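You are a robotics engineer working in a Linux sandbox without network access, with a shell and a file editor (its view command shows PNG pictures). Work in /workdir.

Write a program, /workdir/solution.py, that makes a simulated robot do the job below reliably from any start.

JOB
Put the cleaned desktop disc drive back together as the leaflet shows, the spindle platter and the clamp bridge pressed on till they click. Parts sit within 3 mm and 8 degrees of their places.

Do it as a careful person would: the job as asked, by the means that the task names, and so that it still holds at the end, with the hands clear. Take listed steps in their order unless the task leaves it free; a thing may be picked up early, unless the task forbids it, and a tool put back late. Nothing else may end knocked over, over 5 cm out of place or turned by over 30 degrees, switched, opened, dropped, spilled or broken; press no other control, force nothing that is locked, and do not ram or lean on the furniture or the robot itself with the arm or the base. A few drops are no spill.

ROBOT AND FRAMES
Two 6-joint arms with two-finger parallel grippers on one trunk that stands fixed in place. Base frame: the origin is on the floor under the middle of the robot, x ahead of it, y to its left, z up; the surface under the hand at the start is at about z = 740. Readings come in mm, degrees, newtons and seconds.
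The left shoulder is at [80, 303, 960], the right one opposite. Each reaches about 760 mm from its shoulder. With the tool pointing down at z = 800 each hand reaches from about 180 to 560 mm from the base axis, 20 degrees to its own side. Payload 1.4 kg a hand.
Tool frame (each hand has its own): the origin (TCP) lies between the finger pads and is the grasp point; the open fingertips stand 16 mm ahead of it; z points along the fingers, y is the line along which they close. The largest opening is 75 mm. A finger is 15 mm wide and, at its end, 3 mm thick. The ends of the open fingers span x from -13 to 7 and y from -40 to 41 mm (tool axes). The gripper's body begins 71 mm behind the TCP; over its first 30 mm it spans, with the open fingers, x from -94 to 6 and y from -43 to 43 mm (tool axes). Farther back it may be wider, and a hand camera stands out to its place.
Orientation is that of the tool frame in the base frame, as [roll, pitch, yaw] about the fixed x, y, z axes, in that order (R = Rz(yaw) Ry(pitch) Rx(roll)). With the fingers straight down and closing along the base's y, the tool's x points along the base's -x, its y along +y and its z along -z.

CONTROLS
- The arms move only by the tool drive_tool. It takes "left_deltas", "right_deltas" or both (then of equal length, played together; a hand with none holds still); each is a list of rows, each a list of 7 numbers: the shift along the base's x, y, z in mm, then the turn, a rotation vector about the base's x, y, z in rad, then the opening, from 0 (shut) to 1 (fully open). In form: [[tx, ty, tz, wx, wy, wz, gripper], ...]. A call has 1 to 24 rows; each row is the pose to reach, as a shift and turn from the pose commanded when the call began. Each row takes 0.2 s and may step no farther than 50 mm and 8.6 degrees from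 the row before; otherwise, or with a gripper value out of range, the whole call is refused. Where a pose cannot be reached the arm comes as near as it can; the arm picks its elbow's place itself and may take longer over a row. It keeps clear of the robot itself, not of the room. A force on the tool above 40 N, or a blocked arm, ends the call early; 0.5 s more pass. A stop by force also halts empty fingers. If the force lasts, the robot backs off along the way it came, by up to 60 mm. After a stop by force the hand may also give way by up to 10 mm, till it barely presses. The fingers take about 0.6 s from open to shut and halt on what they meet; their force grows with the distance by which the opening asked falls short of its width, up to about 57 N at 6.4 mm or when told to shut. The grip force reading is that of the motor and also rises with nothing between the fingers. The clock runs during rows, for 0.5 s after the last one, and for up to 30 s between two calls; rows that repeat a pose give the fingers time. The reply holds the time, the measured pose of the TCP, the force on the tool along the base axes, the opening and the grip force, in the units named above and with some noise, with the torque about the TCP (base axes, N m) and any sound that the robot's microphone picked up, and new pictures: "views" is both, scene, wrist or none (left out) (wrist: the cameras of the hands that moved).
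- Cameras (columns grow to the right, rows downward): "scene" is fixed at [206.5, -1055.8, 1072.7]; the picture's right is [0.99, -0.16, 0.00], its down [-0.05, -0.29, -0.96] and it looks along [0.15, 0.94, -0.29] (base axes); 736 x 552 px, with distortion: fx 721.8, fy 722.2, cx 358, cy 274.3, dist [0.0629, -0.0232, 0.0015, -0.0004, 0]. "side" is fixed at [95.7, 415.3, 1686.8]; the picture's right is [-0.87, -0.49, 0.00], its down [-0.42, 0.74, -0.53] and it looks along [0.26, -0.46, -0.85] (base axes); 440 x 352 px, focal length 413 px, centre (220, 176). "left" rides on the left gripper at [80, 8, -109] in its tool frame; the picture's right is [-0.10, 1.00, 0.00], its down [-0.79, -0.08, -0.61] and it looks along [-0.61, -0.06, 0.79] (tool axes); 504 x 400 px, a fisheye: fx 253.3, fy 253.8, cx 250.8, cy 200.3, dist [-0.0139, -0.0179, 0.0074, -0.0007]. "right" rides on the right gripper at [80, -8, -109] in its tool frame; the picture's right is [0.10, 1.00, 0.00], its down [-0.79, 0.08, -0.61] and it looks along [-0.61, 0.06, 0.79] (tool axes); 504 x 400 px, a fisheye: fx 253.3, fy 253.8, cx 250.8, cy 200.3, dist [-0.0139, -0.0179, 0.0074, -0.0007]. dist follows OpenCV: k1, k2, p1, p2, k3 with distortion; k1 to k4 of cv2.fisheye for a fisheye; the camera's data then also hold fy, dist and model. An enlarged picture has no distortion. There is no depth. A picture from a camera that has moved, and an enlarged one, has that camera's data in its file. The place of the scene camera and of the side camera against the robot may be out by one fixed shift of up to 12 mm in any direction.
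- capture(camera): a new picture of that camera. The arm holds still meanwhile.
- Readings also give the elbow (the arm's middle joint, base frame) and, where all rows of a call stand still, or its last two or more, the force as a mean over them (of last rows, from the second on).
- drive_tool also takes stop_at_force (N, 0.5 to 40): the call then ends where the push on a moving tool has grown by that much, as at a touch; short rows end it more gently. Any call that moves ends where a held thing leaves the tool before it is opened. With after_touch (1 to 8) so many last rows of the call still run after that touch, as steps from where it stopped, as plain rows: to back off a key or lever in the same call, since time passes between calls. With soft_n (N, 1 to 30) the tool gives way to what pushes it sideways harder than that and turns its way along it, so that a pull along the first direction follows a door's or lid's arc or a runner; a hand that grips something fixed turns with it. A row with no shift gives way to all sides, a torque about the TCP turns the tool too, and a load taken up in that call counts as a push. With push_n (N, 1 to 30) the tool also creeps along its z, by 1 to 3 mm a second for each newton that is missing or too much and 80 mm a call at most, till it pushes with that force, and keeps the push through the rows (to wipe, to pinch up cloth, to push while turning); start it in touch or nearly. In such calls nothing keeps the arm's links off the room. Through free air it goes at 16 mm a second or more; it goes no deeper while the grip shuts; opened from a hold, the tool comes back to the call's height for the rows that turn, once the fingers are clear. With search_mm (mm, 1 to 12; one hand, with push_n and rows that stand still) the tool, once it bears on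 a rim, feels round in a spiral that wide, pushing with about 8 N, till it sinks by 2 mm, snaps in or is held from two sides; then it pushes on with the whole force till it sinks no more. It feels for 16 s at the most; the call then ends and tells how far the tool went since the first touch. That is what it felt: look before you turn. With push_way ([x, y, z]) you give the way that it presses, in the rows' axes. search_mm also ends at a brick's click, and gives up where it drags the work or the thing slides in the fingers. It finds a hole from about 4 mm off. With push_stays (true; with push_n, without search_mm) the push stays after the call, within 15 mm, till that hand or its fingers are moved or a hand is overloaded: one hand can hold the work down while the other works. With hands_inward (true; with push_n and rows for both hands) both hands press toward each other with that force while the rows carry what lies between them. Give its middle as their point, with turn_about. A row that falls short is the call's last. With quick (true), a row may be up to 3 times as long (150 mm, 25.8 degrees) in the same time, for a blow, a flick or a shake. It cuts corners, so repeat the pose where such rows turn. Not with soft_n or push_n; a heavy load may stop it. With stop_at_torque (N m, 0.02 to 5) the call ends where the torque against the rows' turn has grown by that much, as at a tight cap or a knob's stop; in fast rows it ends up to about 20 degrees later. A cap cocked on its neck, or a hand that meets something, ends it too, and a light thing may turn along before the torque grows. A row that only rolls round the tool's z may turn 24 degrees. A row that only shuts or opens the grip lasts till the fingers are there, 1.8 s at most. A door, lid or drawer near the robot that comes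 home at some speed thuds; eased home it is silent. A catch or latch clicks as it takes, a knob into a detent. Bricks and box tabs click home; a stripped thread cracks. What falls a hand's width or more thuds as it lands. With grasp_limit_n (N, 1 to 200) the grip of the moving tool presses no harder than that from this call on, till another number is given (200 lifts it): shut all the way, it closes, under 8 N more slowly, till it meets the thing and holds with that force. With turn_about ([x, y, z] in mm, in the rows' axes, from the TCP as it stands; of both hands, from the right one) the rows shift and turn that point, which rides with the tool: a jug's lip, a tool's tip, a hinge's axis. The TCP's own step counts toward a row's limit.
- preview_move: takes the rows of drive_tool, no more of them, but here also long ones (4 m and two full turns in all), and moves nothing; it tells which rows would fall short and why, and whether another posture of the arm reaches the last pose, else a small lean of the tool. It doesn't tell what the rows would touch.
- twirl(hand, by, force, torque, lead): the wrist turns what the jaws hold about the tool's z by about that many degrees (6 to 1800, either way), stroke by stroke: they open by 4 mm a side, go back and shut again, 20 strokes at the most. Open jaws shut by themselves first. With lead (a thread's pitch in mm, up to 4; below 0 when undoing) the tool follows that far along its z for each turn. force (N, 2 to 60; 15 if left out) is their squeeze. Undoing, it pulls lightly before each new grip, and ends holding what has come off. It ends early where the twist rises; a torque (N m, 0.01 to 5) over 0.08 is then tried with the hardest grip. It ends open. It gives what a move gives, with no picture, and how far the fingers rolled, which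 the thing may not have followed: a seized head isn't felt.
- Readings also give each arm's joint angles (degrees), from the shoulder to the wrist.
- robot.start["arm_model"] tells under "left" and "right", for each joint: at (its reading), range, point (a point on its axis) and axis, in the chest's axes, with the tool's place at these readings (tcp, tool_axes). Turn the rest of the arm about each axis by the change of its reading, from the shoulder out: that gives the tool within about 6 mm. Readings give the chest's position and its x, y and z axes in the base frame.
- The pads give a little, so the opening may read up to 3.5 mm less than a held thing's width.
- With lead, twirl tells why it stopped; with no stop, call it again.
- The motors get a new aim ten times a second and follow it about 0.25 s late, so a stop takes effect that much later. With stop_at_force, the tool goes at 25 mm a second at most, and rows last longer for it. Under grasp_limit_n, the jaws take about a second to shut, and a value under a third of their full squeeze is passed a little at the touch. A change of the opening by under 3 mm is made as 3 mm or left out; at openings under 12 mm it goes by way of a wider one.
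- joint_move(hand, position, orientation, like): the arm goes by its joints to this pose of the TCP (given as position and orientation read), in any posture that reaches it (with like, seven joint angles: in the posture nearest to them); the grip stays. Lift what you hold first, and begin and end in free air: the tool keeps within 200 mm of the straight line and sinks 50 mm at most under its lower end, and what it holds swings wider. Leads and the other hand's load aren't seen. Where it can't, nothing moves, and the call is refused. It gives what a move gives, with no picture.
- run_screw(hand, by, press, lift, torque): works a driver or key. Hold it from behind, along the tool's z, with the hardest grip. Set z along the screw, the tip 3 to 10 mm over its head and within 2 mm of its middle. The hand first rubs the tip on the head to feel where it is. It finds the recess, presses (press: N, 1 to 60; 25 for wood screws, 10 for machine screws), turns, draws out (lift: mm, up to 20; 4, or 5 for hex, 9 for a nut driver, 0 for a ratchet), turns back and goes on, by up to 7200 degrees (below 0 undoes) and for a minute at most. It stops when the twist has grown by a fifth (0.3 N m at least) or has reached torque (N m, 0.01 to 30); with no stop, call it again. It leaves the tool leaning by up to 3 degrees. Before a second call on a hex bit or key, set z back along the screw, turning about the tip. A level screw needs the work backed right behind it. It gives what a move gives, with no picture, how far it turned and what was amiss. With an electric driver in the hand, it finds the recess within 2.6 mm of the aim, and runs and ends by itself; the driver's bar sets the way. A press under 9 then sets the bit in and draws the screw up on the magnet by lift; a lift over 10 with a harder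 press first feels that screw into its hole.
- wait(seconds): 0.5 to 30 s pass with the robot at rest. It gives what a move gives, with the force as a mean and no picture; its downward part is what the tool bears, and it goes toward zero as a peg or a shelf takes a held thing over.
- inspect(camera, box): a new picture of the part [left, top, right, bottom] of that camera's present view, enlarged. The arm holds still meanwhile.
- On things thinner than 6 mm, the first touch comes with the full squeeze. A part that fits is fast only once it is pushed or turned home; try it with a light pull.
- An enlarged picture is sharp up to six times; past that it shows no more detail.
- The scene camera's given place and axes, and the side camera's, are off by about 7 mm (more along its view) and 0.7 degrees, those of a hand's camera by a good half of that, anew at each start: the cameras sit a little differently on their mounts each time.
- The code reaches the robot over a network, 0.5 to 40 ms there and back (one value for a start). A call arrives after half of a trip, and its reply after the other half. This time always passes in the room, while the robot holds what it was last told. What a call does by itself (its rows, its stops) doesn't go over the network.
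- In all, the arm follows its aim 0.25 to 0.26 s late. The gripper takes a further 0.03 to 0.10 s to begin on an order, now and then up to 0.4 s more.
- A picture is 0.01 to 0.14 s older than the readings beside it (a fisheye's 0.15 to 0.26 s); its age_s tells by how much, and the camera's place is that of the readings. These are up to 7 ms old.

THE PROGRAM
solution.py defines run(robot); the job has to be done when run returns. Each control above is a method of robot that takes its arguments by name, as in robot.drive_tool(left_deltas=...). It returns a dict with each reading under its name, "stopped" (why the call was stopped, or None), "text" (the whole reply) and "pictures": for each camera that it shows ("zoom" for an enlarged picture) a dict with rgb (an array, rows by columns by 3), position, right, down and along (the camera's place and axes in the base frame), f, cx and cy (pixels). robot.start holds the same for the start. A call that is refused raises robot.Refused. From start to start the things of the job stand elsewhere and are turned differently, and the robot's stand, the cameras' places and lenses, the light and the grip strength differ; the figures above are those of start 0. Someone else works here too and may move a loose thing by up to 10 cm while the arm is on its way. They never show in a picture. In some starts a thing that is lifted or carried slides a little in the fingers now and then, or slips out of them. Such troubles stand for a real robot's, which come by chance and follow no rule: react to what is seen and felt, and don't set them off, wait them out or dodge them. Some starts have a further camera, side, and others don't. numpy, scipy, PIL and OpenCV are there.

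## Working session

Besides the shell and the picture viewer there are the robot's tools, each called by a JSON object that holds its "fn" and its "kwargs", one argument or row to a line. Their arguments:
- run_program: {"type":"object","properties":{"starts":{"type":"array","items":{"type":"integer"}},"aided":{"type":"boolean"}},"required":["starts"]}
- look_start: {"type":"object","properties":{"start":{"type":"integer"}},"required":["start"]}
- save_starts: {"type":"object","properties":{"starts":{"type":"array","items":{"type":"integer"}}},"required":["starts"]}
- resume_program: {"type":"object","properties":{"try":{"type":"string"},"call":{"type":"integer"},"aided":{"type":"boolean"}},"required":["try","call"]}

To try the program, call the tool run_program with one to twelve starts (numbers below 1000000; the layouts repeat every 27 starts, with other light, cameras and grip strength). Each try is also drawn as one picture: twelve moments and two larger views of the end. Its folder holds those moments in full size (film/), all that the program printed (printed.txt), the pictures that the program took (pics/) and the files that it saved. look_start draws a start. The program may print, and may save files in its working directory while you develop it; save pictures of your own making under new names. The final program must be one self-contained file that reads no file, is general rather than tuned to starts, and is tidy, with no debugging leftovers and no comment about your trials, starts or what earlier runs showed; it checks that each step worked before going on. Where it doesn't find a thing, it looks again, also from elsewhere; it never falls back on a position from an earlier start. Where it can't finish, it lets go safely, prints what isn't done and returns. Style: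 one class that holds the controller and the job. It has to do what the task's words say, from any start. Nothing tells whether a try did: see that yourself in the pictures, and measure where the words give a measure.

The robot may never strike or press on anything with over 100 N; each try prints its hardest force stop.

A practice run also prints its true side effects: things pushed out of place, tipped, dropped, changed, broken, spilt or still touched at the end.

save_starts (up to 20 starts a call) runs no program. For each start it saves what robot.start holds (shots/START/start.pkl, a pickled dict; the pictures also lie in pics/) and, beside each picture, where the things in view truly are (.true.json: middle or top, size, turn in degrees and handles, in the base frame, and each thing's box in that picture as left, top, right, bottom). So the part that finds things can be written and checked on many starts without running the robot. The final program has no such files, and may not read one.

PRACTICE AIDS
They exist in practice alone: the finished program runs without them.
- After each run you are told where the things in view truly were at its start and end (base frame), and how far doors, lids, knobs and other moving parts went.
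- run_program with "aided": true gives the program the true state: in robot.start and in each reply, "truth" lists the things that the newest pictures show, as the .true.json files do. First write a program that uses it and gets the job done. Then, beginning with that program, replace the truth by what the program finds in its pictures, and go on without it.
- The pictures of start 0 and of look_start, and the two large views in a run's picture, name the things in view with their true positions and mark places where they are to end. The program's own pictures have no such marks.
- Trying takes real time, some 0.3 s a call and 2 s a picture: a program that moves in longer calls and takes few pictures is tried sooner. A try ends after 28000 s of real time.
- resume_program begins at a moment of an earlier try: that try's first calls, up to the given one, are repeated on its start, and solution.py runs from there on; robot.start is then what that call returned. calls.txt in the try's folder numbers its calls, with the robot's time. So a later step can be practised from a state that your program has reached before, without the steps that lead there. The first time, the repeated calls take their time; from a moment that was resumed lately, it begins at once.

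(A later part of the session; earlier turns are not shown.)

```bash
cd /workdir; ls; ls src dev; wc -l src/*.py
```

```text
dev
pics
runs
shots
solution.py
src
src_old_1
start0
view
dev:
arm1.py
arm2.py
arm_fits.pkl
base.py
build.py
cal2.py
cal3.py
cal4.py
cal5.py
calib.py
camerr.py
close.py
debug.py
env.py
fr.py
h1.py
h2.py
h3.py
id1.py
id2.py
id3.py
id4.py
kin.py
m.sh
models0.py
montage.py
off.py
p1.py
params.json
plot.py
pmodels.py
r1.py
sub.py
t1.py
t2.py
t3.py
t4.py
t5.py
tri.py
truth.py
vis.py
x1.py
x2.py
x3.py
x4.py
x5.py
x6.py
x7.py

src:
a_geom.py
b_parts.py
c_fit.py
d_arm.py
e_space.py
f_core.py
g_move.py
i_plan.py
j_handle.py
  210 src/a_geom.py
  170 src/b_parts.py
  193 src/c_fit.py
  156 src/d_arm.py
  102 src/e_space.py
  183 src/f_core.py
   78 src/g_move.py
   35 src/i_plan.py
   85 src/j_handle.py
 1212 total
```

```bash
cd /workdir; cat src/a_geom.py
```

```text
import functools
import itertools
from types import SimpleNamespace as Record

import cv2
import numpy as np
from scipy import ndimage
from scipy.linalg import block_diag
from scipy.spatial.transform import Rotation


# ---------------------------------------------------------------- rigid poses

def rotation(vector):
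    return cv2.Rodrigues(np.asarray(vector, float))[0]


def rotation_vector(matrix):
    if np.trace(matrix) > 2.999:
        skew = matrix - matrix.T
        return np.array([skew[2, 1], skew[0, 2], skew[1, 0]]) / 2
    return Rotation.from_matrix(matrix).as_rotvec()


def pose(position=(0, 0, 0), axes=None, yaw=0.0):
    """4x4 pose from a position and either its axes or a yaw in degrees."""
    matrix = np.eye(4)
    matrix[:3, :3] = rotation([0, 0, np.radians(yaw)]) if axes is None else axes
    matrix[:3, 3] = position
    return matrix


def inverse(matrix):
    return pose(-matrix[:3, :3].T @ matrix[:3, 3], matrix[:3, :3].T)


def apply(matrix, points):
    return np.asarray(points, float) @ matrix[:3, :3].T + matrix[:3, 3]


def nudged(matrix, step):
    """The pose shifted and turned by a 6-vector given in its own axes."""
    return matrix @ pose(step[:3], rotation(step[3:]))


def step_between(first, second):
    relative = inverse(first) @ second
    return np.r_[relative[:3, 3], rotation_vector(relative[:3, :3])]


def shifted(matrix, shift):
    return pose(matrix[:3, 3] + shift, matrix[:3, :3])


def yaw_of(matrix):
    return np.degrees(np.arctan2(matrix[1, 0], matrix[0, 0]))


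def tilt_of(matrix):
    return np.degrees(np.arccos(np.clip(matrix[2, 2], -1, 1)))


def unit(vectors):
    return vectors / (np.linalg.norm(vectors, axis=-1, keepdims=True) + 1e-12)


def spread(shift, turn):
    """Pose covariance from standard deviations in mm and degrees."""
    return np.diag(np.r_[np.ones(3) * shift, np.ones(3) * np.radians(turn)] ** 2)


# ---------------------------------------------------------------- solid models

BLOCK_EDGES = np.array([(0, 1), (1, 2), (2, 3), (3, 0), (4, 5), (5, 6), (6, 7), (7, 4),
                        (0, 4), (1, 5), (2, 6), (3, 7)])
BLOCK_FACES = np.array([(0, 3, 2), (4, 5, 6), (0, 1, 5), (1, 2, 6), (2, 3, 7), (3, 0, 4)])


def block(x, y, z, colour, top_x=None, top_y=None, frame=np.eye(4), edges=True):
    """A box, tapered where its top face has a span of its own."""
    def face(xs, ys, height):
        (x0, x1), (y0, y1) = sorted(xs), sorted(ys)
        return [(x0, y0, height), (x1, y0, height), (x1, y1, height), (x0, y1, height)]
    corners = face(x, y, z[0]) + face(top_x or x, top_y or y, z[1])
    return Record(corners=apply(frame, corners), colour=colour, edges=edges)


def cone(centre, z, radius, colour, top=None, edges=True):
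    """An upright cylinder, or a cone where its top has a radius of its own."""
    shape = (*centre, *z, radius, radius if top is None else top)
    return Record(shape=shape, colour=colour, edges=edges)


def disc(centre, z, radius, colour):
    """A painted circle or the mouth of a hole."""
    return cone(centre, (z - 0.02, z + 0.02), radius, colour)


def model(*solids, grain=0.0, window=None, stretch=np.eye(3)):
    """Solids made ready for ray casting.

    grain: the pitch of any teeth on their edges; window: the corners of a cut through the round ones;
    stretch: a matrix that deforms them all.
    """
    blocks = [s for s in solids if hasattr(s, 'corners')]
    cones = [s for s in solids if hasattr(s, 'shape')]
    corners = np.array([s.corners for s in blocks]).reshape(-1, 8, 3)
    a, b, c = (corners[:, BLOCK_FACES[:, i]] for i in range(3))
    normals = unit(np.cross(b - a, c - b))
    shapes = np.array([s.shape for s in cones], float).reshape(-1, 6)
    points = [corners.reshape(-1, 3)]
    for x, y, z0, z1, r0, r1 in shapes:
        points.append([(x + r * np.cos(t), y + r * np.sin(t), z)
                       for z, r in ((z0, r0), (z1, r1)) for t in np.arange(12) * np.pi / 6])
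    points = np.vstack(points)
    low, high = points.min(0), points.max(0)
    return Record(
        normals=normals, offsets=(normals * a).sum(-1), shapes=shapes, points=points, grain=grain, window=window,
        stretch=stretch, shrink=np.linalg.inv(stretch),
        colours=np.array([s.colour for s in blocks + cones], float),
        segments=corners[[s.edges for s in blocks]][:, BLOCK_EDGES].reshape(-1, 2, 3),
        outlined=shapes[[s.edges for s in cones]], low=low, high=high, centre=(low + high) / 2,
        radius=np.linalg.norm(points - (low + high) / 2, axis=1).max())


def cast_on_model(body, origin, rays):
    """Distance, solid and surface normal where unit rays first meet a model."""
    origin, rays = body.shrink @ origin, rays @ body.shrink.T
    index, distances = np.arange(len(rays)), []
    with np.errstate(divide='ignore', invalid='ignore'):
        if len(body.normals):
            slope = (body.normals.reshape(-1, 3) @ rays.T).reshape(-1, 6, len(rays))
            reach = (body.offsets - body.normals @ origin)[:, :, None] / slope
            entry = np.where(slope < 0, reach, -np.inf)
            enter, leave = entry.max(1), np.where(slope >= 0, reach, np.inf).min(1)
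            distances.append(np.where((enter < leave) & (enter > 0), enter, np.inf))
        if len(body.shapes):
            x, y, z0, z1, r0, r1 = body.shapes.T[:, :, None]
            taper = (r1 - r0) / (z1 - z0)
            ox, oy, radius = origin[0] - x, origin[1] - y, r0 + taper * (origin[2] - z0)
            a = rays[:, 0] ** 2 + rays[:, 1] ** 2 - (taper * rays[:, 2]) ** 2
            b = ox * rays[:, 0] + oy * rays[:, 1] - radius * taper * rays[:, 2]
            c = ox ** 2 + oy ** 2 - radius ** 2
            ta, tb = (z0 - origin[2]) / rays[:, 2], (z1 - origin[2]) / rays[:, 2]
            near, far = np.minimum(ta, tb), np.maximum(ta, tb)
            on_cap = (a * near + 2 * b) * near + c <= 0
            side = (-b - np.sqrt(b * b - a * c)) / a
            hit = np.where(on_cap, near, np.where((side > near) & (side < far), side, np.inf))
            if body.window:
                spots = origin[:2] + hit[..., None] * rays[:, :2]
                hit[((spots > body.window[0]) & (spots < body.window[1])).all(2)] = np.inf
            distances.append(np.where(hit > 0, hit, np.inf))
    distances = np.vstack(distances)
    solid = distances.argmin(0)
    distance = distances[solid, index]
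    normals = np.zeros((len(rays), 3))
    on_block = (solid < len(body.normals)) & np.isfinite(distance)
    if on_block.any():
        k = solid[on_block]
        normals[on_block] = body.normals[k, entry[k, :, index[on_block]].argmax(1)]
    on_cone = (solid >= len(body.normals)) & np.isfinite(distance)
    if on_cone.any():
        k = solid[on_cone] - len(body.normals)
        outward = unit((origin + rays[on_cone] * distance[on_cone, None])[:, :2] - body.shapes[k, :2])
        normals[on_cone] = np.where(on_cap[k, index[on_cone], None],
                                    -np.sign(rays[on_cone, 2:]) * [0, 0, 1],
                                    unit(np.c_[outward, -taper[k, 0]]))
    return distance, solid, normals


def cast(scene, rays):
    """Distance, log colour and owner seen along rays; scene = [(model, pose in the camera)]."""
    distance = np.full(len(rays), np.inf)
    colour = np.tile(np.array(TABLE_BLUE, float), (len(rays), 1))
    owner = np.full(len(rays), -1)
    for number, (body, place) in enumerate(scene):
        centre = apply(place, body.centre)
        near = np.flatnonzero(centre @ centre - (rays @ centre) ** 2 < (body.radius + 1) ** 2)
        if len(near):
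            found, solid, normals = cast_on_model(body, inverse(place)[:3, 3], rays[near] @ place[:3, :3])
            front = found < distance[near]
            shade = 0.6 + 0.4 * np.abs(normals[front, 2:])
            distance[near[front]] = found[front]
            colour[near[front]] = body.colours[solid[front]] * shade
            owner[near[front]] = number
    return distance, np.log(colour + DARK_LEVEL), owner


def outline(body, eye, spacing):
    """Points and tangents on every edge and silhouette line of a model seen from eye."""
    eye, segments, points, tangents = body.shrink @ eye, [body.segments], [], []
    for x, y, z0, z1, r0, r1 in body.outlined:
        for z, r in ((z1, r1), (z0, r0))[:1 + (z1 - z0 > 0.1)]:
            count = int(max(2 * np.pi * r / spacing, 4 * r ** 0.5))
            angle = (np.arange(count) + 0.5) * 2 * np.pi / max(count, 1)
            points.append(np.c_[x + r * np.cos(angle), y + r * np.sin(angle), np.full(count, z)])
            tangents.append(np.c_[-np.sin(angle), np.cos(angle), np.zeros(count)])
        ratio = (r0 + (r1 - r0) / (z1 - z0) * (eye[2] - z0)) / (np.hypot(eye[0] - x, eye[1] - y) + 1e-9)
        if z1 - z0 > 0.5 and abs(ratio) < 1:
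            for angle in np.arctan2(eye[1] - y, eye[0] - x) + np.arccos(ratio) * np.array([-1, 1]):
                segments.append([[(x + r * np.cos(angle), y + r * np.sin(angle), z)
                                  for z, r in ((z0, r0), (z1, r1))]])
    segments = np.vstack(segments)
    run = segments[:, 1] - segments[:, 0]
    counts = np.floor(np.linalg.norm(run, axis=1) / spacing + 0.63).astype(int)
    which = np.repeat(np.arange(len(run)), counts)
    along = (np.arange(len(which)) - np.repeat(np.cumsum(counts) - counts, counts) + 0.5) / counts[which]
    points.append(segments[which, 0] + run[which] * along[:, None])
    tangents.append(unit(run[which]))
    return np.vstack(points) @ body.stretch.T, np.vstack(tangents) @ body.stretch.T
```

```bash
cd /workdir; cat src/b_parts.py
```

```text
# ---------------------------------------------------------------- the drive's parts
# Lengths are in mm. Each model stands on its origin; the chassis has its gears towards -y.

TABLE_Z = 740.0
TABLE_BLUE, PINK = (85, 120, 150), (165, 100, 112)
BLACK, DARK, HOLE = (42, 42, 43), (56, 56, 57), (40, 52, 64)
GREY, STEEL, WHITE, BEIGE = (105, 110, 114), (150, 153, 156), (200, 204, 195), (172, 172, 152)
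RED, ORANGE, YELLOW, GOLD = (175, 50, 48), (195, 105, 35), (195, 165, 40), (175, 140, 60)
GREEN, BLUE, LENS = (45, 105, 62), (35, 75, 150), (70, 150, 205)

POSTS = [(x, y) for y in (62, -22) for x in (-38, 38)]
GEARS = {'yellow gear': (24, 14, YELLOW), 'red gear': (-2, 10, RED), 'white gear': (-32, 18, WHITE)}
GEAR_ROW, SPINDLE_ROW = -58.1, -8


def dim(colour, share):
    return tuple(share * np.array(colour))


def pin(centre, foot, shoulder, tip, radius, colour):
    return [cone(centre, (foot, shoulder), radius, colour),
            cone(centre, (shoulder, tip), radius, colour, top=0.3 * radius)]


def chassis_model():
    solids = [block((-73, 73), (-85, 85), (0.6, 3), STEEL),
              block((-58.2, 58.2), (-85, -82.2), (3, 25.6), BLACK),
              block((-73, 73), (82, 85), (3, 30.7), BLACK),
              block((-73, 73), (82, 85), (30.7, 33.6), BLACK, top_y=(84.8, 85))]
    for side in (-1, 1):
        solids.append(block((side * 58.2, side * 73), (-85, 82), (3, 26.4), BLACK))
        for span, top in (((-76.1, -62.1), 33.7), ((-28.1, 12), 36.6), ((60, 76), 33.7)):
            solids += [block((side * 65.1, side * 73), span, (26.4, top - 3.5), BLACK),
                       block((side * 65.1, side * 73), span, (top - 3.5, top), BLACK,
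                             top_x=(side * 66.8, side * 73))]
        solids += pin((side * 69.5, SPINDLE_ROW), 36.6, 40.6, 43.8, 1.7, STEEL)
        solids.append(block((side * 12, side * 24), (-8, 46), (3, 3.3), DARK))
        solids += pin((side * 20, 40), 3.3, 7.6, 11.4, 1.7, BLACK)
    for post in POSTS:
        solids += [cone(post, (3, 3.6), 5.45, BLACK)] + pin(post, 3.6, 16.4, 21.3, 2.5, BLACK)
    for x, radius, colour in GEARS.values():
        centre = (x, GEAR_ROW)
        solids += [disc(centre, 3.02, 0.91 * radius, colour), cone(centre, (3, 3.6), 4.9, BLACK)]
        solids += pin(centre, 3.6, 17.7, 21.8, 2.0, GREY)
    return model(*solids)


def board_model():
    solids = [block((-26.8, 26.8), (-29.8, 29.8), (0, 1.6), GREEN), block((-13, 13), (-8, 6), (1.6, 8), WHITE),
              block((-9, 9), (14.1, 24.9), (1.6, 3), BLACK), block((-8, 8), (-26, -12), (1.6, 3), BLACK)]
    for x in (-20, 20):
        solids += [disc((x, 20), 1.8, 4.5, WHITE), disc((x, 20), 1.83, 2.3, HOLE)]
    return model(*solids)


def damper_model():
    return model(cone((0, 0), (0.2, 3.1), 6.5, BLUE), cone((0, 0), (3.1, 5.9), 5.5, BLUE, edges=False),
                 cone((0, 0), (5.9, 8.7), 6.5, BLUE), disc((0, 0), 9, 2.93, dim(BLUE, 0.3)))


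def gear_model(radius, colour):
    teeth = np.add(dim(colour, 0.5), dim(TABLE_BLUE, 0.4))
    return model(cone((0, 0), (0, 5), radius + 1.55, teeth), disc((0, 0), 5, radius + 0.1, colour),
                 cone((0, 0), (5, 14.7), 6.5, colour), disc((0, 0), 15, 2.35, dim(colour, 0.25)), grain=3.3)


def deck_model():
    solids = [block((-47.8, 47.8), (-50.8, 50.8), (0.6, 1.2), STEEL),
              cone((0, -27), (1.2, 8.75), 13, dim(STEEL, 0.75)), *pin((0, -27), 8.75, 14.3, 16.2, 1.5, STEEL),
              block((-14, 14), (-4, 40), (1.2, 1.4), DARK),
              block((-22, 22), (-7.9, -5), (1.2, 6.55), BLACK), block((-22, 22), (41.1, 44), (1.2, 6.55), BLACK)]
    solids += [disc((x, y - 19), 1.2, 3.26, HOLE) for x, y in POSTS]
    solids += [block((x - 1.4, x + 1.4), (-5, 41.1), (3, 5.6), STEEL, edges=False) for x in (-17, 17)]
    return model(*solids)


def platter_model():
    return model(cone((0, 0), (0, 7), 14, dim(BLACK, 0.8), edges=False), disc((0, 0), 0.1, 14, dim(BLACK, 0.8)),
                 disc((0, 0), 7.2, 13.64, dim(GREY, 0.8)), disc((0, 0), 7.25, 10.45, BLACK),
                 cone((0, 0), (8.4, 11), 7.33, GOLD, top=5))


def pickup_model():
    return model(block((-22, 22), (-11, 11), (3.6, 8.6), GREY),
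                 block((-13.5, 13.5), (-10.9, 10.9), (0, 3.6), GREY, top_x=(-15, 15), edges=False),
                 block((-7.05, 7.05), (-7.05, 7.05), (8.6, 9.55), BLACK), disc((0, 0), 9.7, 2.83, LENS),
                 block((11.1, 21.7), (-9.1, 9.1), (8.6, 9.1), ORANGE))


def loader_model():
    plate, (left, right), (front, rear) = (7.4, 13), (-25.8, 25.8), (-29.35, 68.05)
    rings = [disc((0, -3.5), 13 + 0.03 * layer, radius, dim(BEIGE, shade))
             for layer, (radius, shade) in enumerate([(61.4, 0.7), (60.5, 0.93), (41.1, 0.75), (40.5, 0.93)])]
    return model(block((-63.85, 63.85), (-84.35, -81.05), (0.8, 18.9), BEIGE),
                 block((left, right), (-81.05, front), plate, BEIGE), block((left, right), (rear, 85), plate, BEIGE),
                 block((-64, left), (-81.05, 85), plate, BEIGE), block((right, 64), (-81.05, 85), plate, BEIGE),
                 *rings, window=((left, front), (right, rear)))


def bridge_model():
    solids = [block((-73, 73), (-20, 20), (1.2, 1.5), STEEL), disc((0, 0), 1.5, 13.95, dim(PINK, 0.8))]
    for side in (-1, 1):
        solids += [block((-61.9, 61.9), (side * 18.55, side * 20), (1.5, 7.25), STEEL),
                   disc((side * 69.45, 0), 1.5, 2.4, HOLE)]
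    return model(*solids)


def clamp_model():
    return model(cone((0, 0), (0, 3.6), 11, GREY, top=13, edges=False), cone((0, 0), (3.6, 11.1), 16.5, ORANGE),
                 cone((0, 0), (11.1, 12.1), 16.5, ORANGE, top=15.7), disc((0, 0), 12.1, 6, dim(STEEL, 0.85)))


def gripper_model(opening):
    """The fingers and their carriage in the tool's frame."""
    solids = [block((-94, 6.5), (-43, 43), (-101, -56), DARK, edges=False)]
    sections = [(16, -5.7, 2.9), (-10, -24.4, 7.4), (-30, -38.8, 15.4), (-56, -94, 22)]
    for side, ((z1, x1, t1), (z0, x0, t0)) in itertools.product((-1, 1), zip(sections, sections[1:])):
        inner = side * opening / 2
        solids.append(block((x0, 6.5), (inner, inner + side * t0), (z0, z1), DARK,
                            top_x=(x1, 6.5), top_y=(inner, inner + side * t1), edges=z0 > -50))
    return model(*solids)


def grip(point, across, width, cost=0.0):
    """Where the fingertips reach down to, the yaw of their closing line and the width they meet."""
    return Record(point=np.array(point, float), across=across, width=width, cost=cost)


def kind(name, body, grips, seats, entry=0, turns=(0,), pinch=75, rests=(0,), base='chassis', clicks=False,
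         match=0.7):
    """A kind of part.

    seats: its places on the base part; entry: the height over a seat at which it is still free;
    turns: the yaws at which it looks the same, None if round; rests: heights of its usual supports.
    """
    return Record(name=name, body=body, grips=grips, seats=[pose(seat) for seat in seats], entry=entry,
                  turns=turns, pinch=pinch, rests=rests, base=base, clicks=clicks, match=match)


def drive_parts():
    """The chassis and then the kinds of part in the leaflet's order."""
    walls = [grip((x, y, 11), 0, 14.8, cost=abs(y) / 60) for x in (-65.6, 65.6) for y in (-42, 0, 36)]
    walls += [grip((0, y, 11), 90, 3, cost=1.0) for y in (-83.6, 83.5)]
    motor = [grip((0, -27, 2.4), across, 26, cost=0.3 * bool(across)) for across in (0, 25, -25, 50, -50)]
    frame = [grip((x, 18, 2.4), 90, 52, cost=0.5 + abs(x) / 50) for x in (0, -14, 14)]
    strips = [grip((x, y, 8.6), 0, 38.2, cost=0.4) for x in (-44.9, 44.9) for y in (-15, 36)]
    gears = [kind(name, gear_model(radius, colour), [grip((0, 0, 6.8), 0, 13)], [(x, GEAR_ROW, 3.6)],
                  entry=18.2, turns=None, match=0.6) for name, (x, radius, colour) in GEARS.items()]
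    return [
        kind('chassis', chassis_model(), walls, []),
        kind('board', board_model(), [grip((0, -1, 2.8), 0, 26), grip((0, -1, 3.6), 90, 14, cost=0.3)],
             [(0, 20, 3.3)], entry=8.1, rests=(9, 0)),
        kind('damper', damper_model(), [grip((0, 0, 2.5), 0, 13)], [(x, y, 3.6) for x, y in POSTS],
             entry=17.7, turns=None, pinch=1.2, match=0.55),
        *gears,
        kind('deck', deck_model(), motor + frame + [grip((0, -6.5, 2.4), 0, 44, cost=0.8)],
             [(0, 19, 12.6)], entry=8.7, rests=(0, 10)),
        kind('platter', platter_model(), [grip((0, 0, 2.2), 0, 28)], [(0, -27, 9.5)],
             entry=6.7, turns=None, base='deck', clicks=True),
        kind('pickup', pickup_model(), [grip((0, 0, 2.5), 90, 22), grip((0, 0, 4.4), 0, 44, cost=0.5)],
             [(0, 18.2, 2.1)], entry=4, base='deck'),
        kind('loader', loader_model(), [grip((0, -56.85, 8.6), 90, 55), grip((0, 76.5, 8.6), 90, 17, cost=0.6), *strips],
             [(0, -4.3, 19.3)], entry=10.5, rests=(7, 0)),
        kind('bridge', bridge_model(), [grip((x, 0, 1.5), 90, 40, cost=abs(x) / 25) for x in (0, -25, 25)],
             [(0, SPINDLE_ROW, 36.6)], entry=7.2, turns=(0, 180), rests=(9, 0), clicks=True),
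        kind('clamp', clamp_model(), [grip((0, 0, 5.5), 0, 33)], [(0, 0, -2.1)],
             entry=6, turns=None, base='bridge'),
    ]
```

```bash
cd /workdir; cat src/c_fit.py src/d_arm.py
```

```text
# ---------------------------------------------------------------- fitting models to pictures

DARK_LEVEL = 12
COLOUR_METRIC = 2.5 * np.eye(3) - 2.0 / 3


def view_of(picture):
    """An enlarged picture, which has no distortion, made ready for fitting."""
    image = picture['rgb'].astype(np.float32)
    return Record(image=image, smooth=cv2.GaussianBlur(image, (0, 0), 0.7), f=picture['f'],
                  centre=np.array([picture['cx'], picture['cy']]) - 0.5,
                  size=np.array(image.shape[1::-1]), slopes={})


def project(view, points):
    return view.f * points[..., :2] / np.maximum(points[..., 2:], 1) + view.centre


def rays_through(view, pixels):
    return unit(np.c_[(pixels - view.centre) / view.f, np.ones(len(pixels))])


def pixel_normals(view, place, points, tangents):
    pixels = project(view, apply(place, points))
    along = unit(project(view, apply(place, points + 0.1 * tangents)) - pixels)
    return pixels, np.c_[-along[:, 1], along[:, 0]]


def expected_edges(view, body, place, others, blur=1.0, gap=7.0, margin=0):
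    """The edges of a model that should show, with the colour step across each."""
    scale = np.linalg.norm(apply(place, body.centre)) / view.f
    points, tangents = outline(body, inverse(place)[:3, 3], gap * scale)
    pixels, normals = pixel_normals(view, place, points, tangents)
    seen = apply(place, points)
    index = np.flatnonzero(np.all((pixels > 3 - margin) & (pixels < view.size - 4 + margin), 1) & (seen[:, 2] > 20))
    pixels, normals, depth = pixels[index], normals[index], np.linalg.norm(seen[index], axis=1)
    sides = np.vstack([pixels + blur * normals, pixels - blur * normals, pixels])
    distance, colour, owner = cast([(body, place)] + others, rays_through(view, sides))
    distance, owner, colour = distance.reshape(3, -1) - depth, owner.reshape(3, -1), colour.reshape(3, -1, 3)
    step = colour[0] - colour[1]
    slack = (0.25 + 3.5 * blur * depth / view.f) * np.where(owner[:2] == 0, 6, 2)
    shown = (distance[2] > -0.15) & (distance[:2] > -slack).all(0)
    contrast = np.linalg.norm(step @ COLOUR_METRIC, axis=1)
    keep = np.flatnonzero(shown & (contrast > 0.03))
    return Record(index=index[keep], points=points[index[keep]], tangents=tangents[index[keep]],
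                  pixels=pixels[keep], normals=normals[keep], step=step[keep],
                  weight=np.clip(contrast[keep] / 0.5, 0.2, 1), spacing=gap * scale, grain=body.grain / scale)


def slopes_at(view, level):
    """Slopes of the log colour in a picture shrunk level times, padded with zeros."""
    if level not in view.slopes:
        small = cv2.resize(view.image, None, fx=1 / level, fy=1 / level, interpolation=cv2.INTER_AREA)
        small = np.log(cv2.GaussianBlur(small, (0, 0), 0.9) + DARK_LEVEL) @ COLOUR_METRIC.astype(np.float32)
        dy, dx = np.gradient(small, axis=(0, 1))
        view.slopes[level] = np.pad(np.concatenate([dx, dy], 2), ((1, 1), (1, 1), (0, 0)))
    return view.slopes[level]


def best_shift(view, edges, pixels, reach, level):
    """Score and shift at which edges expected at these pixels agree best with the picture."""
    slopes = slopes_at(view, level)
    wanted = unit(edges.step @ COLOUR_METRIC)
    wanted = np.c_[wanted * edges.normals[:, :1], wanted * edges.normals[:, 1:]].astype(np.float32)
    steps = np.arange(-int(reach / level) - 1, int(reach / level) + 2)
    cells = np.rint((pixels + 0.5) / level + 0.5).astype(int)
    columns = np.clip(cells[:, 0, None] + steps, 0, slopes.shape[1] - 1)
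    rows = np.clip(cells[:, 1, None] + steps, 0, slopes.shape[0] - 1)
    patches = slopes.reshape(-1, 6).take(rows[:, :, None] * slopes.shape[1] + columns[:, None, :], axis=0)
    agree = (patches.reshape(len(cells), -1, 6) @ wanted[:, :, None])[..., 0]
    score = edges.weight @ np.clip(agree / 0.1, -0.5, 1) / (edges.weight.sum() + 3)
    row, column = divmod(int(score.argmax()), len(steps))
    return score.max(), level * np.array([steps[column], steps[row]], float)


def edge_candidates(view, edges, pixels, normals, reach):
    """Offsets and merits of the edges that the picture shows along each normal."""
    offsets = np.arange(-reach - 2.0, reach + 2.1, 0.5)
    along = np.c_[normals[:, 1], -normals[:, 0]]
    profile = 0
    asides = np.linspace(-1, 1, 7 if edges.grain else 3) * max(1.2, 0.43 * edges.grain)
    for aside in asides:
        grid = ((pixels + aside * along)[:, None] + offsets[:, None] * normals[:, None]).astype(np.float32)
        profile = profile + cv2.remap(view.smooth, grid, None, cv2.INTER_CUBIC, borderMode=cv2.BORDER_REPLICATE)
    profile /= len(asides)
    strength = np.linalg.norm(profile[:, 2:] - profile[:, :-2], axis=2)
    before, middle, after = strength[:, 2:-4], strength[:, 3:-3], strength[:, 4:-2]
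    step = (np.log(np.maximum(profile[:, 7:-1], 0) + DARK_LEVEL)
            - np.log(np.maximum(profile[:, 1:-7], 0) + DARK_LEVEL)) @ COLOUR_METRIC
    size = np.linalg.norm(step, axis=2)
    likeness = (unit(step) * unit(edges.step @ COLOUR_METRIC)[:, None]).sum(2)
    trust = edges.weight[:, None] ** 2
    merit = size ** 2 / (size ** 2 + 0.12 ** 2) * (trust * np.clip(0.45 + 0.7 * likeness, 0, 1) + (1 - trust) * 0.8)
    merit *= (middle >= before) & (middle > after) & (middle > 1.5)
    vertex = 0.25 * (before - after) / np.minimum(before - 2 * middle + after, -1e-6)
    return offsets[4:-4] + np.clip(vertex, -0.5, 0.5), merit


def pixel_jacobian(view, place, points, normals):
    """How far a small step of the pose moves each point along its picture normal."""
    seen = apply(place, points)
    pull = np.c_[normals, -(normals * seen[:, :2]).sum(1) / seen[:, 2]] * (view.f / seen[:, 2:])
    pull = pull @ place[:3, :3]
    return np.c_[pull, np.cross(points, pull)]


def refine(view, body, place, prior, covariance, others, reach):
    """Pull a pose onto the picture's edges; gives the pose, its information and the match."""
    stiffness = np.linalg.inv(covariance)
    for reach in [r for r in (reach, reach / 2) if r > 3.5] + [3, 2]:
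        edges = expected_edges(view, body, place, others, blur=max(1.0, reach / 5))
        if len(edges.points) < 8:
            return None
        pixels, normals = edges.pixels, edges.normals
        offsets, merit = edge_candidates(view, edges, pixels, normals, reach)
        rows = np.arange(len(pixels))
        scale = view.f / np.linalg.norm(apply(place, body.centre))
        share = edges.weight * min(1.0, 60 / edges.weight.sum())
        for width in reach * np.array([0.6, 0.45, 0.35, 0.3]):
            moved = ((project(view, apply(place, edges.points)) - pixels) * normals).sum(1)
            miss = offsets - moved[:, None]
            belief = merit * np.exp(-0.5 * (miss / width) ** 2)
            chosen = belief.argmax(1)
            miss, belief = miss[rows, chosen], belief[rows, chosen]
            weight = share * belief / (belief + 0.25) / (0.3 ** 2 + (0.07 * scale) ** 2 + (0.4 * width) ** 2)
            jacobian = pixel_jacobian(view, place, edges.points, normals)
            information = jacobian.T @ (jacobian * weight[:, None])
            pull = jacobian.T @ (weight * miss)
            step = np.linalg.solve(information + stiffness, pull + stiffness @ step_between(place, prior))
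            place = nudged(place, step)
    found = merit[rows, chosen] * np.exp(-0.5 * (miss / (0.9 + 0.08 * scale)) ** 2)
    middle = edges.points.mean(0)
    sight = np.r_[middle - inverse(place)[:3, 3], 0, 0, 0]
    vague = (0.04 + 0.25 / scale + 0.04 * body.grain) / np.linalg.norm(edges.points.std(0))
    about_middle = adjoint(pose(middle))
    bias = about_middle @ spread(0.1, 0.1 + np.degrees(vague)) @ about_middle.T + np.outer(sight, sight) * vague ** 2
    return Record(place=place, bias=bias, information=information, pull=pull - information @ step, edges=edges,
                  match=edges.weight @ np.minimum(found / 0.6, 1) / edges.weight.sum(),
                  support=edges.weight.sum(), miss=miss, weight=weight, normals=normals)


def rough_fits(view, body, prior, covariance, others):
    """Scored poses from a coarse search over the ways in which the prior may be wrong."""
    points = outline(body, inverse(prior)[:3, 3], body.radius / 10)[0]
    seen = apply(prior, points)
    points = points[(np.abs(project(view, seen) / view.size - 0.5) < 0.6).all(1) & (seen[:, 2] > 30)]
    if len(points) < 4:
        return []
    values, vectors = np.linalg.eigh(covariance)
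    root = vectors * np.sqrt(np.maximum(values, 0))
    motion = np.stack([pixel_jacobian(view, prior, points, np.tile(axis, (len(points), 1))) @ root
                       for axis in np.eye(2)], 1)
    slide = motion.mean(0)
    _, warps, ways = np.linalg.svd((motion - slide).reshape(-1, 6) / np.sqrt(len(points)), full_matrices=False)
    reach = 3 * np.linalg.norm(slide, 2)
    size = np.linalg.norm(project(view, apply(prior, points)).std(0))
    if reach < 4 and warps[0] < 1.5:
        return [Record(score=0, start=prior, reach=4)]
    for level in range(1, 9):
        counts = np.minimum(np.rint(0.8 * warps[:3] / level), 3).astype(int)
        if (reach < 13 * level and np.prod(2 * counts + 1) <= 9) or size < 9 * (level + 1):
            break
    reach = min(reach, 24 * level)
    edges = expected_edges(view, body, prior, others, 1.2 * level, max(5.0, size / 6), reach / 2)
    if len(edges.points) < 8:
        return []
    starts = []
    for guess in itertools.product(*(range(-n, n + 1) for n in counts)):
        guess = np.array(guess) * 2.5 * level / warps[:3]
        if guess @ guess < 9:
            place = nudged(prior, root @ (guess @ ways[:3]))
            pixels = project(view, apply(place, edges.points))
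            middle = (pixels - edges.pixels).mean(0)
            score, shift = best_shift(view, edges, pixels - middle, reach, level)
            start = shifted(place, np.r_[shift - middle, 0] * apply(place, edges.points)[:, 2].mean() / view.f)
            starts.append(Record(score=score - 0.004 * guess @ guess, start=start,
                                 reach=np.clip(2.5 * level + 1, 4, 14)))
    return sorted(starts, key=lambda start: -start.score)[:2]


def fit(view, body, prior, covariance, others=(), yaws=(0,)):
    """Find a model near a prior pose in the camera's frame, trying it at the given extra yaws."""
    others, starts = list(others), []
    for yaw in yaws:
        turn = np.kron(np.eye(2), pose(yaw=yaw)[:3, :3])
        guess = prior @ pose(yaw=yaw), turn.T @ covariance @ turn
        starts += [(start, guess) for start in rough_fits(view, body, *guess, others)]
    starts.sort(key=lambda entry: -entry[0].score)
    fits = [refine(view, body, start.start, *guess, others, start.reach)
            for start, guess in starts[:4] if start.score >= starts[0][0].score - 0.07]
    return max((f for f in fits if f), key=lambda f: f.match, default=None)


# ---------------------------------------------------------------- arms

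JOINTS = [0, 1, 3, 4, 5, 6]
# An arm's unknown errors: joint zeros, joint gains, sag, its base, play at the tool, the camera's mount.
ZEROS, GAINS, SAG, BASE, PLAY, MOUNT = (slice(a, b) for a, b in zip((0, 6, 12, 15, 21, 27), (6, 12, 15, 21, 27, 33)))
ARM_DOUBTS = np.r_[np.radians([2, 2, 2, 4, 3, 3]), np.radians([1.0] * 6), np.radians([0.5] * 3),
                   [3, 3, 4], np.radians([0.2] * 3), [1.5] * 3, np.radians([0.35] * 3), [4.5] * 3, np.radians([0.5] * 3)]
MIDDLE_POSTURE = np.radians([0, 40, 75, 55, 90, 0])
# Friction keeps a motor short of its aim by a share of the move, up to a limit; a link trails its motor by the slack.
LAG_SHARE, LAG_LIMIT = np.array([0.6, 0.83, 0.35, 0.2, 0.85, 0.8]), np.radians([0.2, 0.49, 0.2, 0.13, 0.22, 0.2])
SLACK = np.radians([0.147, 0, 0, 0, 0.045, 0])


def turns_about(axis, angles):
    """A stack of poses that turn about the x, y or z axis (0, 1, 2)."""
    poses = np.tile(np.eye(4), (*np.shape(angles), 1, 1))
    i, j = (axis + 1) % 3, (axis + 2) % 3
    poses[..., i, i] = poses[..., j, j] = np.cos(angles)
    poses[..., j, i], poses[..., i, j] = np.sin(angles), -np.sin(angles)
    return poses


def links_of(description, chest):
    """Link lengths and joint limits from the robot's description of an arm."""
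    base, shoulder, elbow, wrist, swing, roll = np.array(description['point'])[JOINTS] + chest
    at, axis = np.radians(description['at'])[JOINTS], np.array(description['axis'][5])
    centre = swing + axis * ((roll - swing) @ axis)
    forearm = wrist - elbow
    return Record(base=np.r_[base[:2], shoulder[2]], shoulder=np.linalg.norm((shoulder - base)[:2]),
                  upper=np.linalg.norm(elbow - shoulder), fore=np.linalg.norm(forearm),
                  bend=at[1] + at[2] - np.arccos(unit(forearm)[2]), wrist=np.linalg.norm(centre - wrist),
                  hand=np.array(description['tool_axes']) @ (description['tcp'] + chest - centre),
                  limits=np.radians(description['range'])[JOINTS])


def link_spans(links, joints):
    """The outward and upward spans of the upper arm, the forearm and the wrist."""
    slopes = np.cumsum(joints[..., 1:4], -1) - [0, links.bend, 0]
    lengths = [links.upper, links.fore, links.wrist]
    return np.sin(slopes) * lengths, np.cos(slopes) * lengths


def forward(links, joints):
    """Tool poses for joint angles, one or a stack of them."""
    out, up = link_spans(links, joints)
    tool = (turns_about(1, joints[..., 1:4].sum(-1)) @ turns_about(0, np.pi / 2 - joints[..., 4])
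            @ turns_about(2, -joints[..., 5]))
    tool[..., 0, 3], tool[..., 2, 3] = links.shoulder + out.sum(-1), up.sum(-1)
    return pose(links.base) @ turns_about(2, -joints[..., 0]) @ tool @ pose(links.hand)


def backward(links, tools):
    """Joint angles that come nearest to tool poses, and the reach in mm that is left over."""
    wrist = pose(-links.base) @ tools @ pose(-links.hand)
    swing = -np.arctan2(wrist[..., 1, 3], wrist[..., 0, 3])
    wrist = turns_about(2, swing) @ wrist
    pitch = np.arctan2(wrist[..., 0, 2], wrist[..., 2, 2]) % (2 * np.pi)
    out = wrist[..., 0, 3] - links.shoulder - links.wrist * np.sin(pitch)
    up = wrist[..., 2, 3] - links.wrist * np.cos(pitch)
    span = np.hypot(out, up)
    fold = np.arccos(np.clip((span ** 2 - links.upper ** 2 - links.fore ** 2) / (2 * links.upper * links.fore), -1, 1))
    lift = np.arctan2(out, up) - np.arctan2(links.fore * np.sin(fold), links.upper + links.fore * np.cos(fold))
    joints = np.stack([swing, lift, fold + links.bend, pitch - lift - fold - links.bend,
                       np.arccos(np.clip(-wrist[..., 1, 2], -1, 1)),
                       -np.arctan2(wrist[..., 1, 0], wrist[..., 1, 1])], -1)
    return joints, links.upper + links.fore - span


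def joint_errors(arm, joints, errors):
    levers = np.cumsum(link_spans(arm.links, joints)[0][..., ::-1], -1)[..., ::-1] / 400
    offsets = errors[ZEROS] + errors[GAINS] * (joints - MIDDLE_POSTURE)
    offsets[..., 1:4] += errors[SAG] * levers
    return offsets


def base_error(arm, errors):
    return nudged(pose(arm.links.base), errors[BASE]) @ pose(-arm.links.base)


def tool_at(arm, joints, errors=None):
    """Where the tool truly is at these joint readings."""
    errors = arm.errors if errors is None else errors
    tool = forward(arm.links, joints + joint_errors(arm, joints, errors))
    return nudged(base_error(arm, errors) @ tool, errors[PLAY])


def joints_for(arm, tools):
    """The joint readings at which the tool truly has these poses, and the reach left over."""
    true, spare = backward(arm.links, nudged(inverse(base_error(arm, arm.errors)) @ tools, -arm.errors[PLAY]))
    joints = true - joint_errors(arm, true, arm.errors)
    joints = true - joint_errors(arm, joints, arm.errors)
    return joints, np.minimum(spare, span_left(arm.links, joints))


def aims_along(arm, path):
    """The motor angles that take the links along a path, and the aims that take the motors there."""
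    def strokes(angles, now):
        return angles - np.vstack([now, now, now, now, angles])[:len(angles)]

    motors = path + SLACK * np.tanh(strokes(path, arm.joints) / np.radians(0.04))
    moves, lag = strokes(motors, arm.motors), 0
    for _ in range(12):
        lag = LAG_LIMIT * np.tanh(LAG_SHARE * (moves + lag) / LAG_LIMIT)
    return motors, motors + lag


def follow(arm, motors):
    """Take note of new motor angles and of the slack that they take up."""
    arm.motors, arm.joints = motors, np.clip(arm.joints, motors - SLACK, motors + SLACK)


def joint_travel(first, second):
    return np.degrees(np.abs(first - second)) @ [1, 1, 1, 0.5, 0.4, 0.4]


def span_left(links, joints):
    fold = np.maximum(joints[..., 2] - links.bend, 0)
    return links.upper + links.fore - np.hypot(links.upper + links.fore * np.cos(fold), links.fore * np.sin(fold))


def posture_cost(arm, tools):
    """How awkward these tool poses are for an arm; infinite where it cannot hold them."""
    joints, spare = joints_for(arm, tools)
    both = np.stack([joints, joints + joint_errors(arm, joints, arm.errors)])
    margin = np.degrees(np.minimum(both - arm.links.limits[:, 0], arm.links.limits[:, 1] - both)).min(0)
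    margin[..., 2] = np.inf
    across = -arm.side * tools[..., 1, 3]
    cost = ((np.maximum(0, 1 - margin / 20) ** 2).sum(-1) * 2 + np.maximum(0, 1 - spare / 35) ** 2 * 2
            + 0.15 * joints[..., 5] ** 2 + 1.0 * (joints[..., 4] - np.pi / 2) ** 2
            + np.maximum(0, across / 100) ** 2 * 0.5)
    return np.where((margin.min(-1) > 4) & (spare > 3) & (across < 170), cost, np.inf)


def fisheye_pixels(lens, points):
    across = np.hypot(points[:, 0], points[:, 1]) + 1e-9
    angle = np.minimum(np.arctan2(across, points[:, 2]), 1.4)
    bent = angle * np.polyval([*lens['dist'][::-1], 1], angle ** 2)
    return points[:, :2] * (bent / across)[:, None] * [lens['f'], lens['fy']] + [lens['cx'], lens['cy']]


def camera_place(picture):
    axes = np.c_[picture['right'], picture['down'], picture['along']]
    return pose(picture['position'], Rotation.from_matrix(axes).as_matrix())


def read_tool(reply, hand):
    axes = Rotation.from_euler('xyz', reply[hand + '_orientation'], degrees=True).as_matrix()
    return pose(reply[hand + '_position'], axes)


def adjoint(matrix):
    """Turns a small step given in a pose's own axes into the same step in the outer frame."""
    axes = matrix[:3, :3]
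    return np.block([[axes, np.cross(matrix[:3, 3], axes.T).T], [np.zeros((3, 3)), axes]])
```

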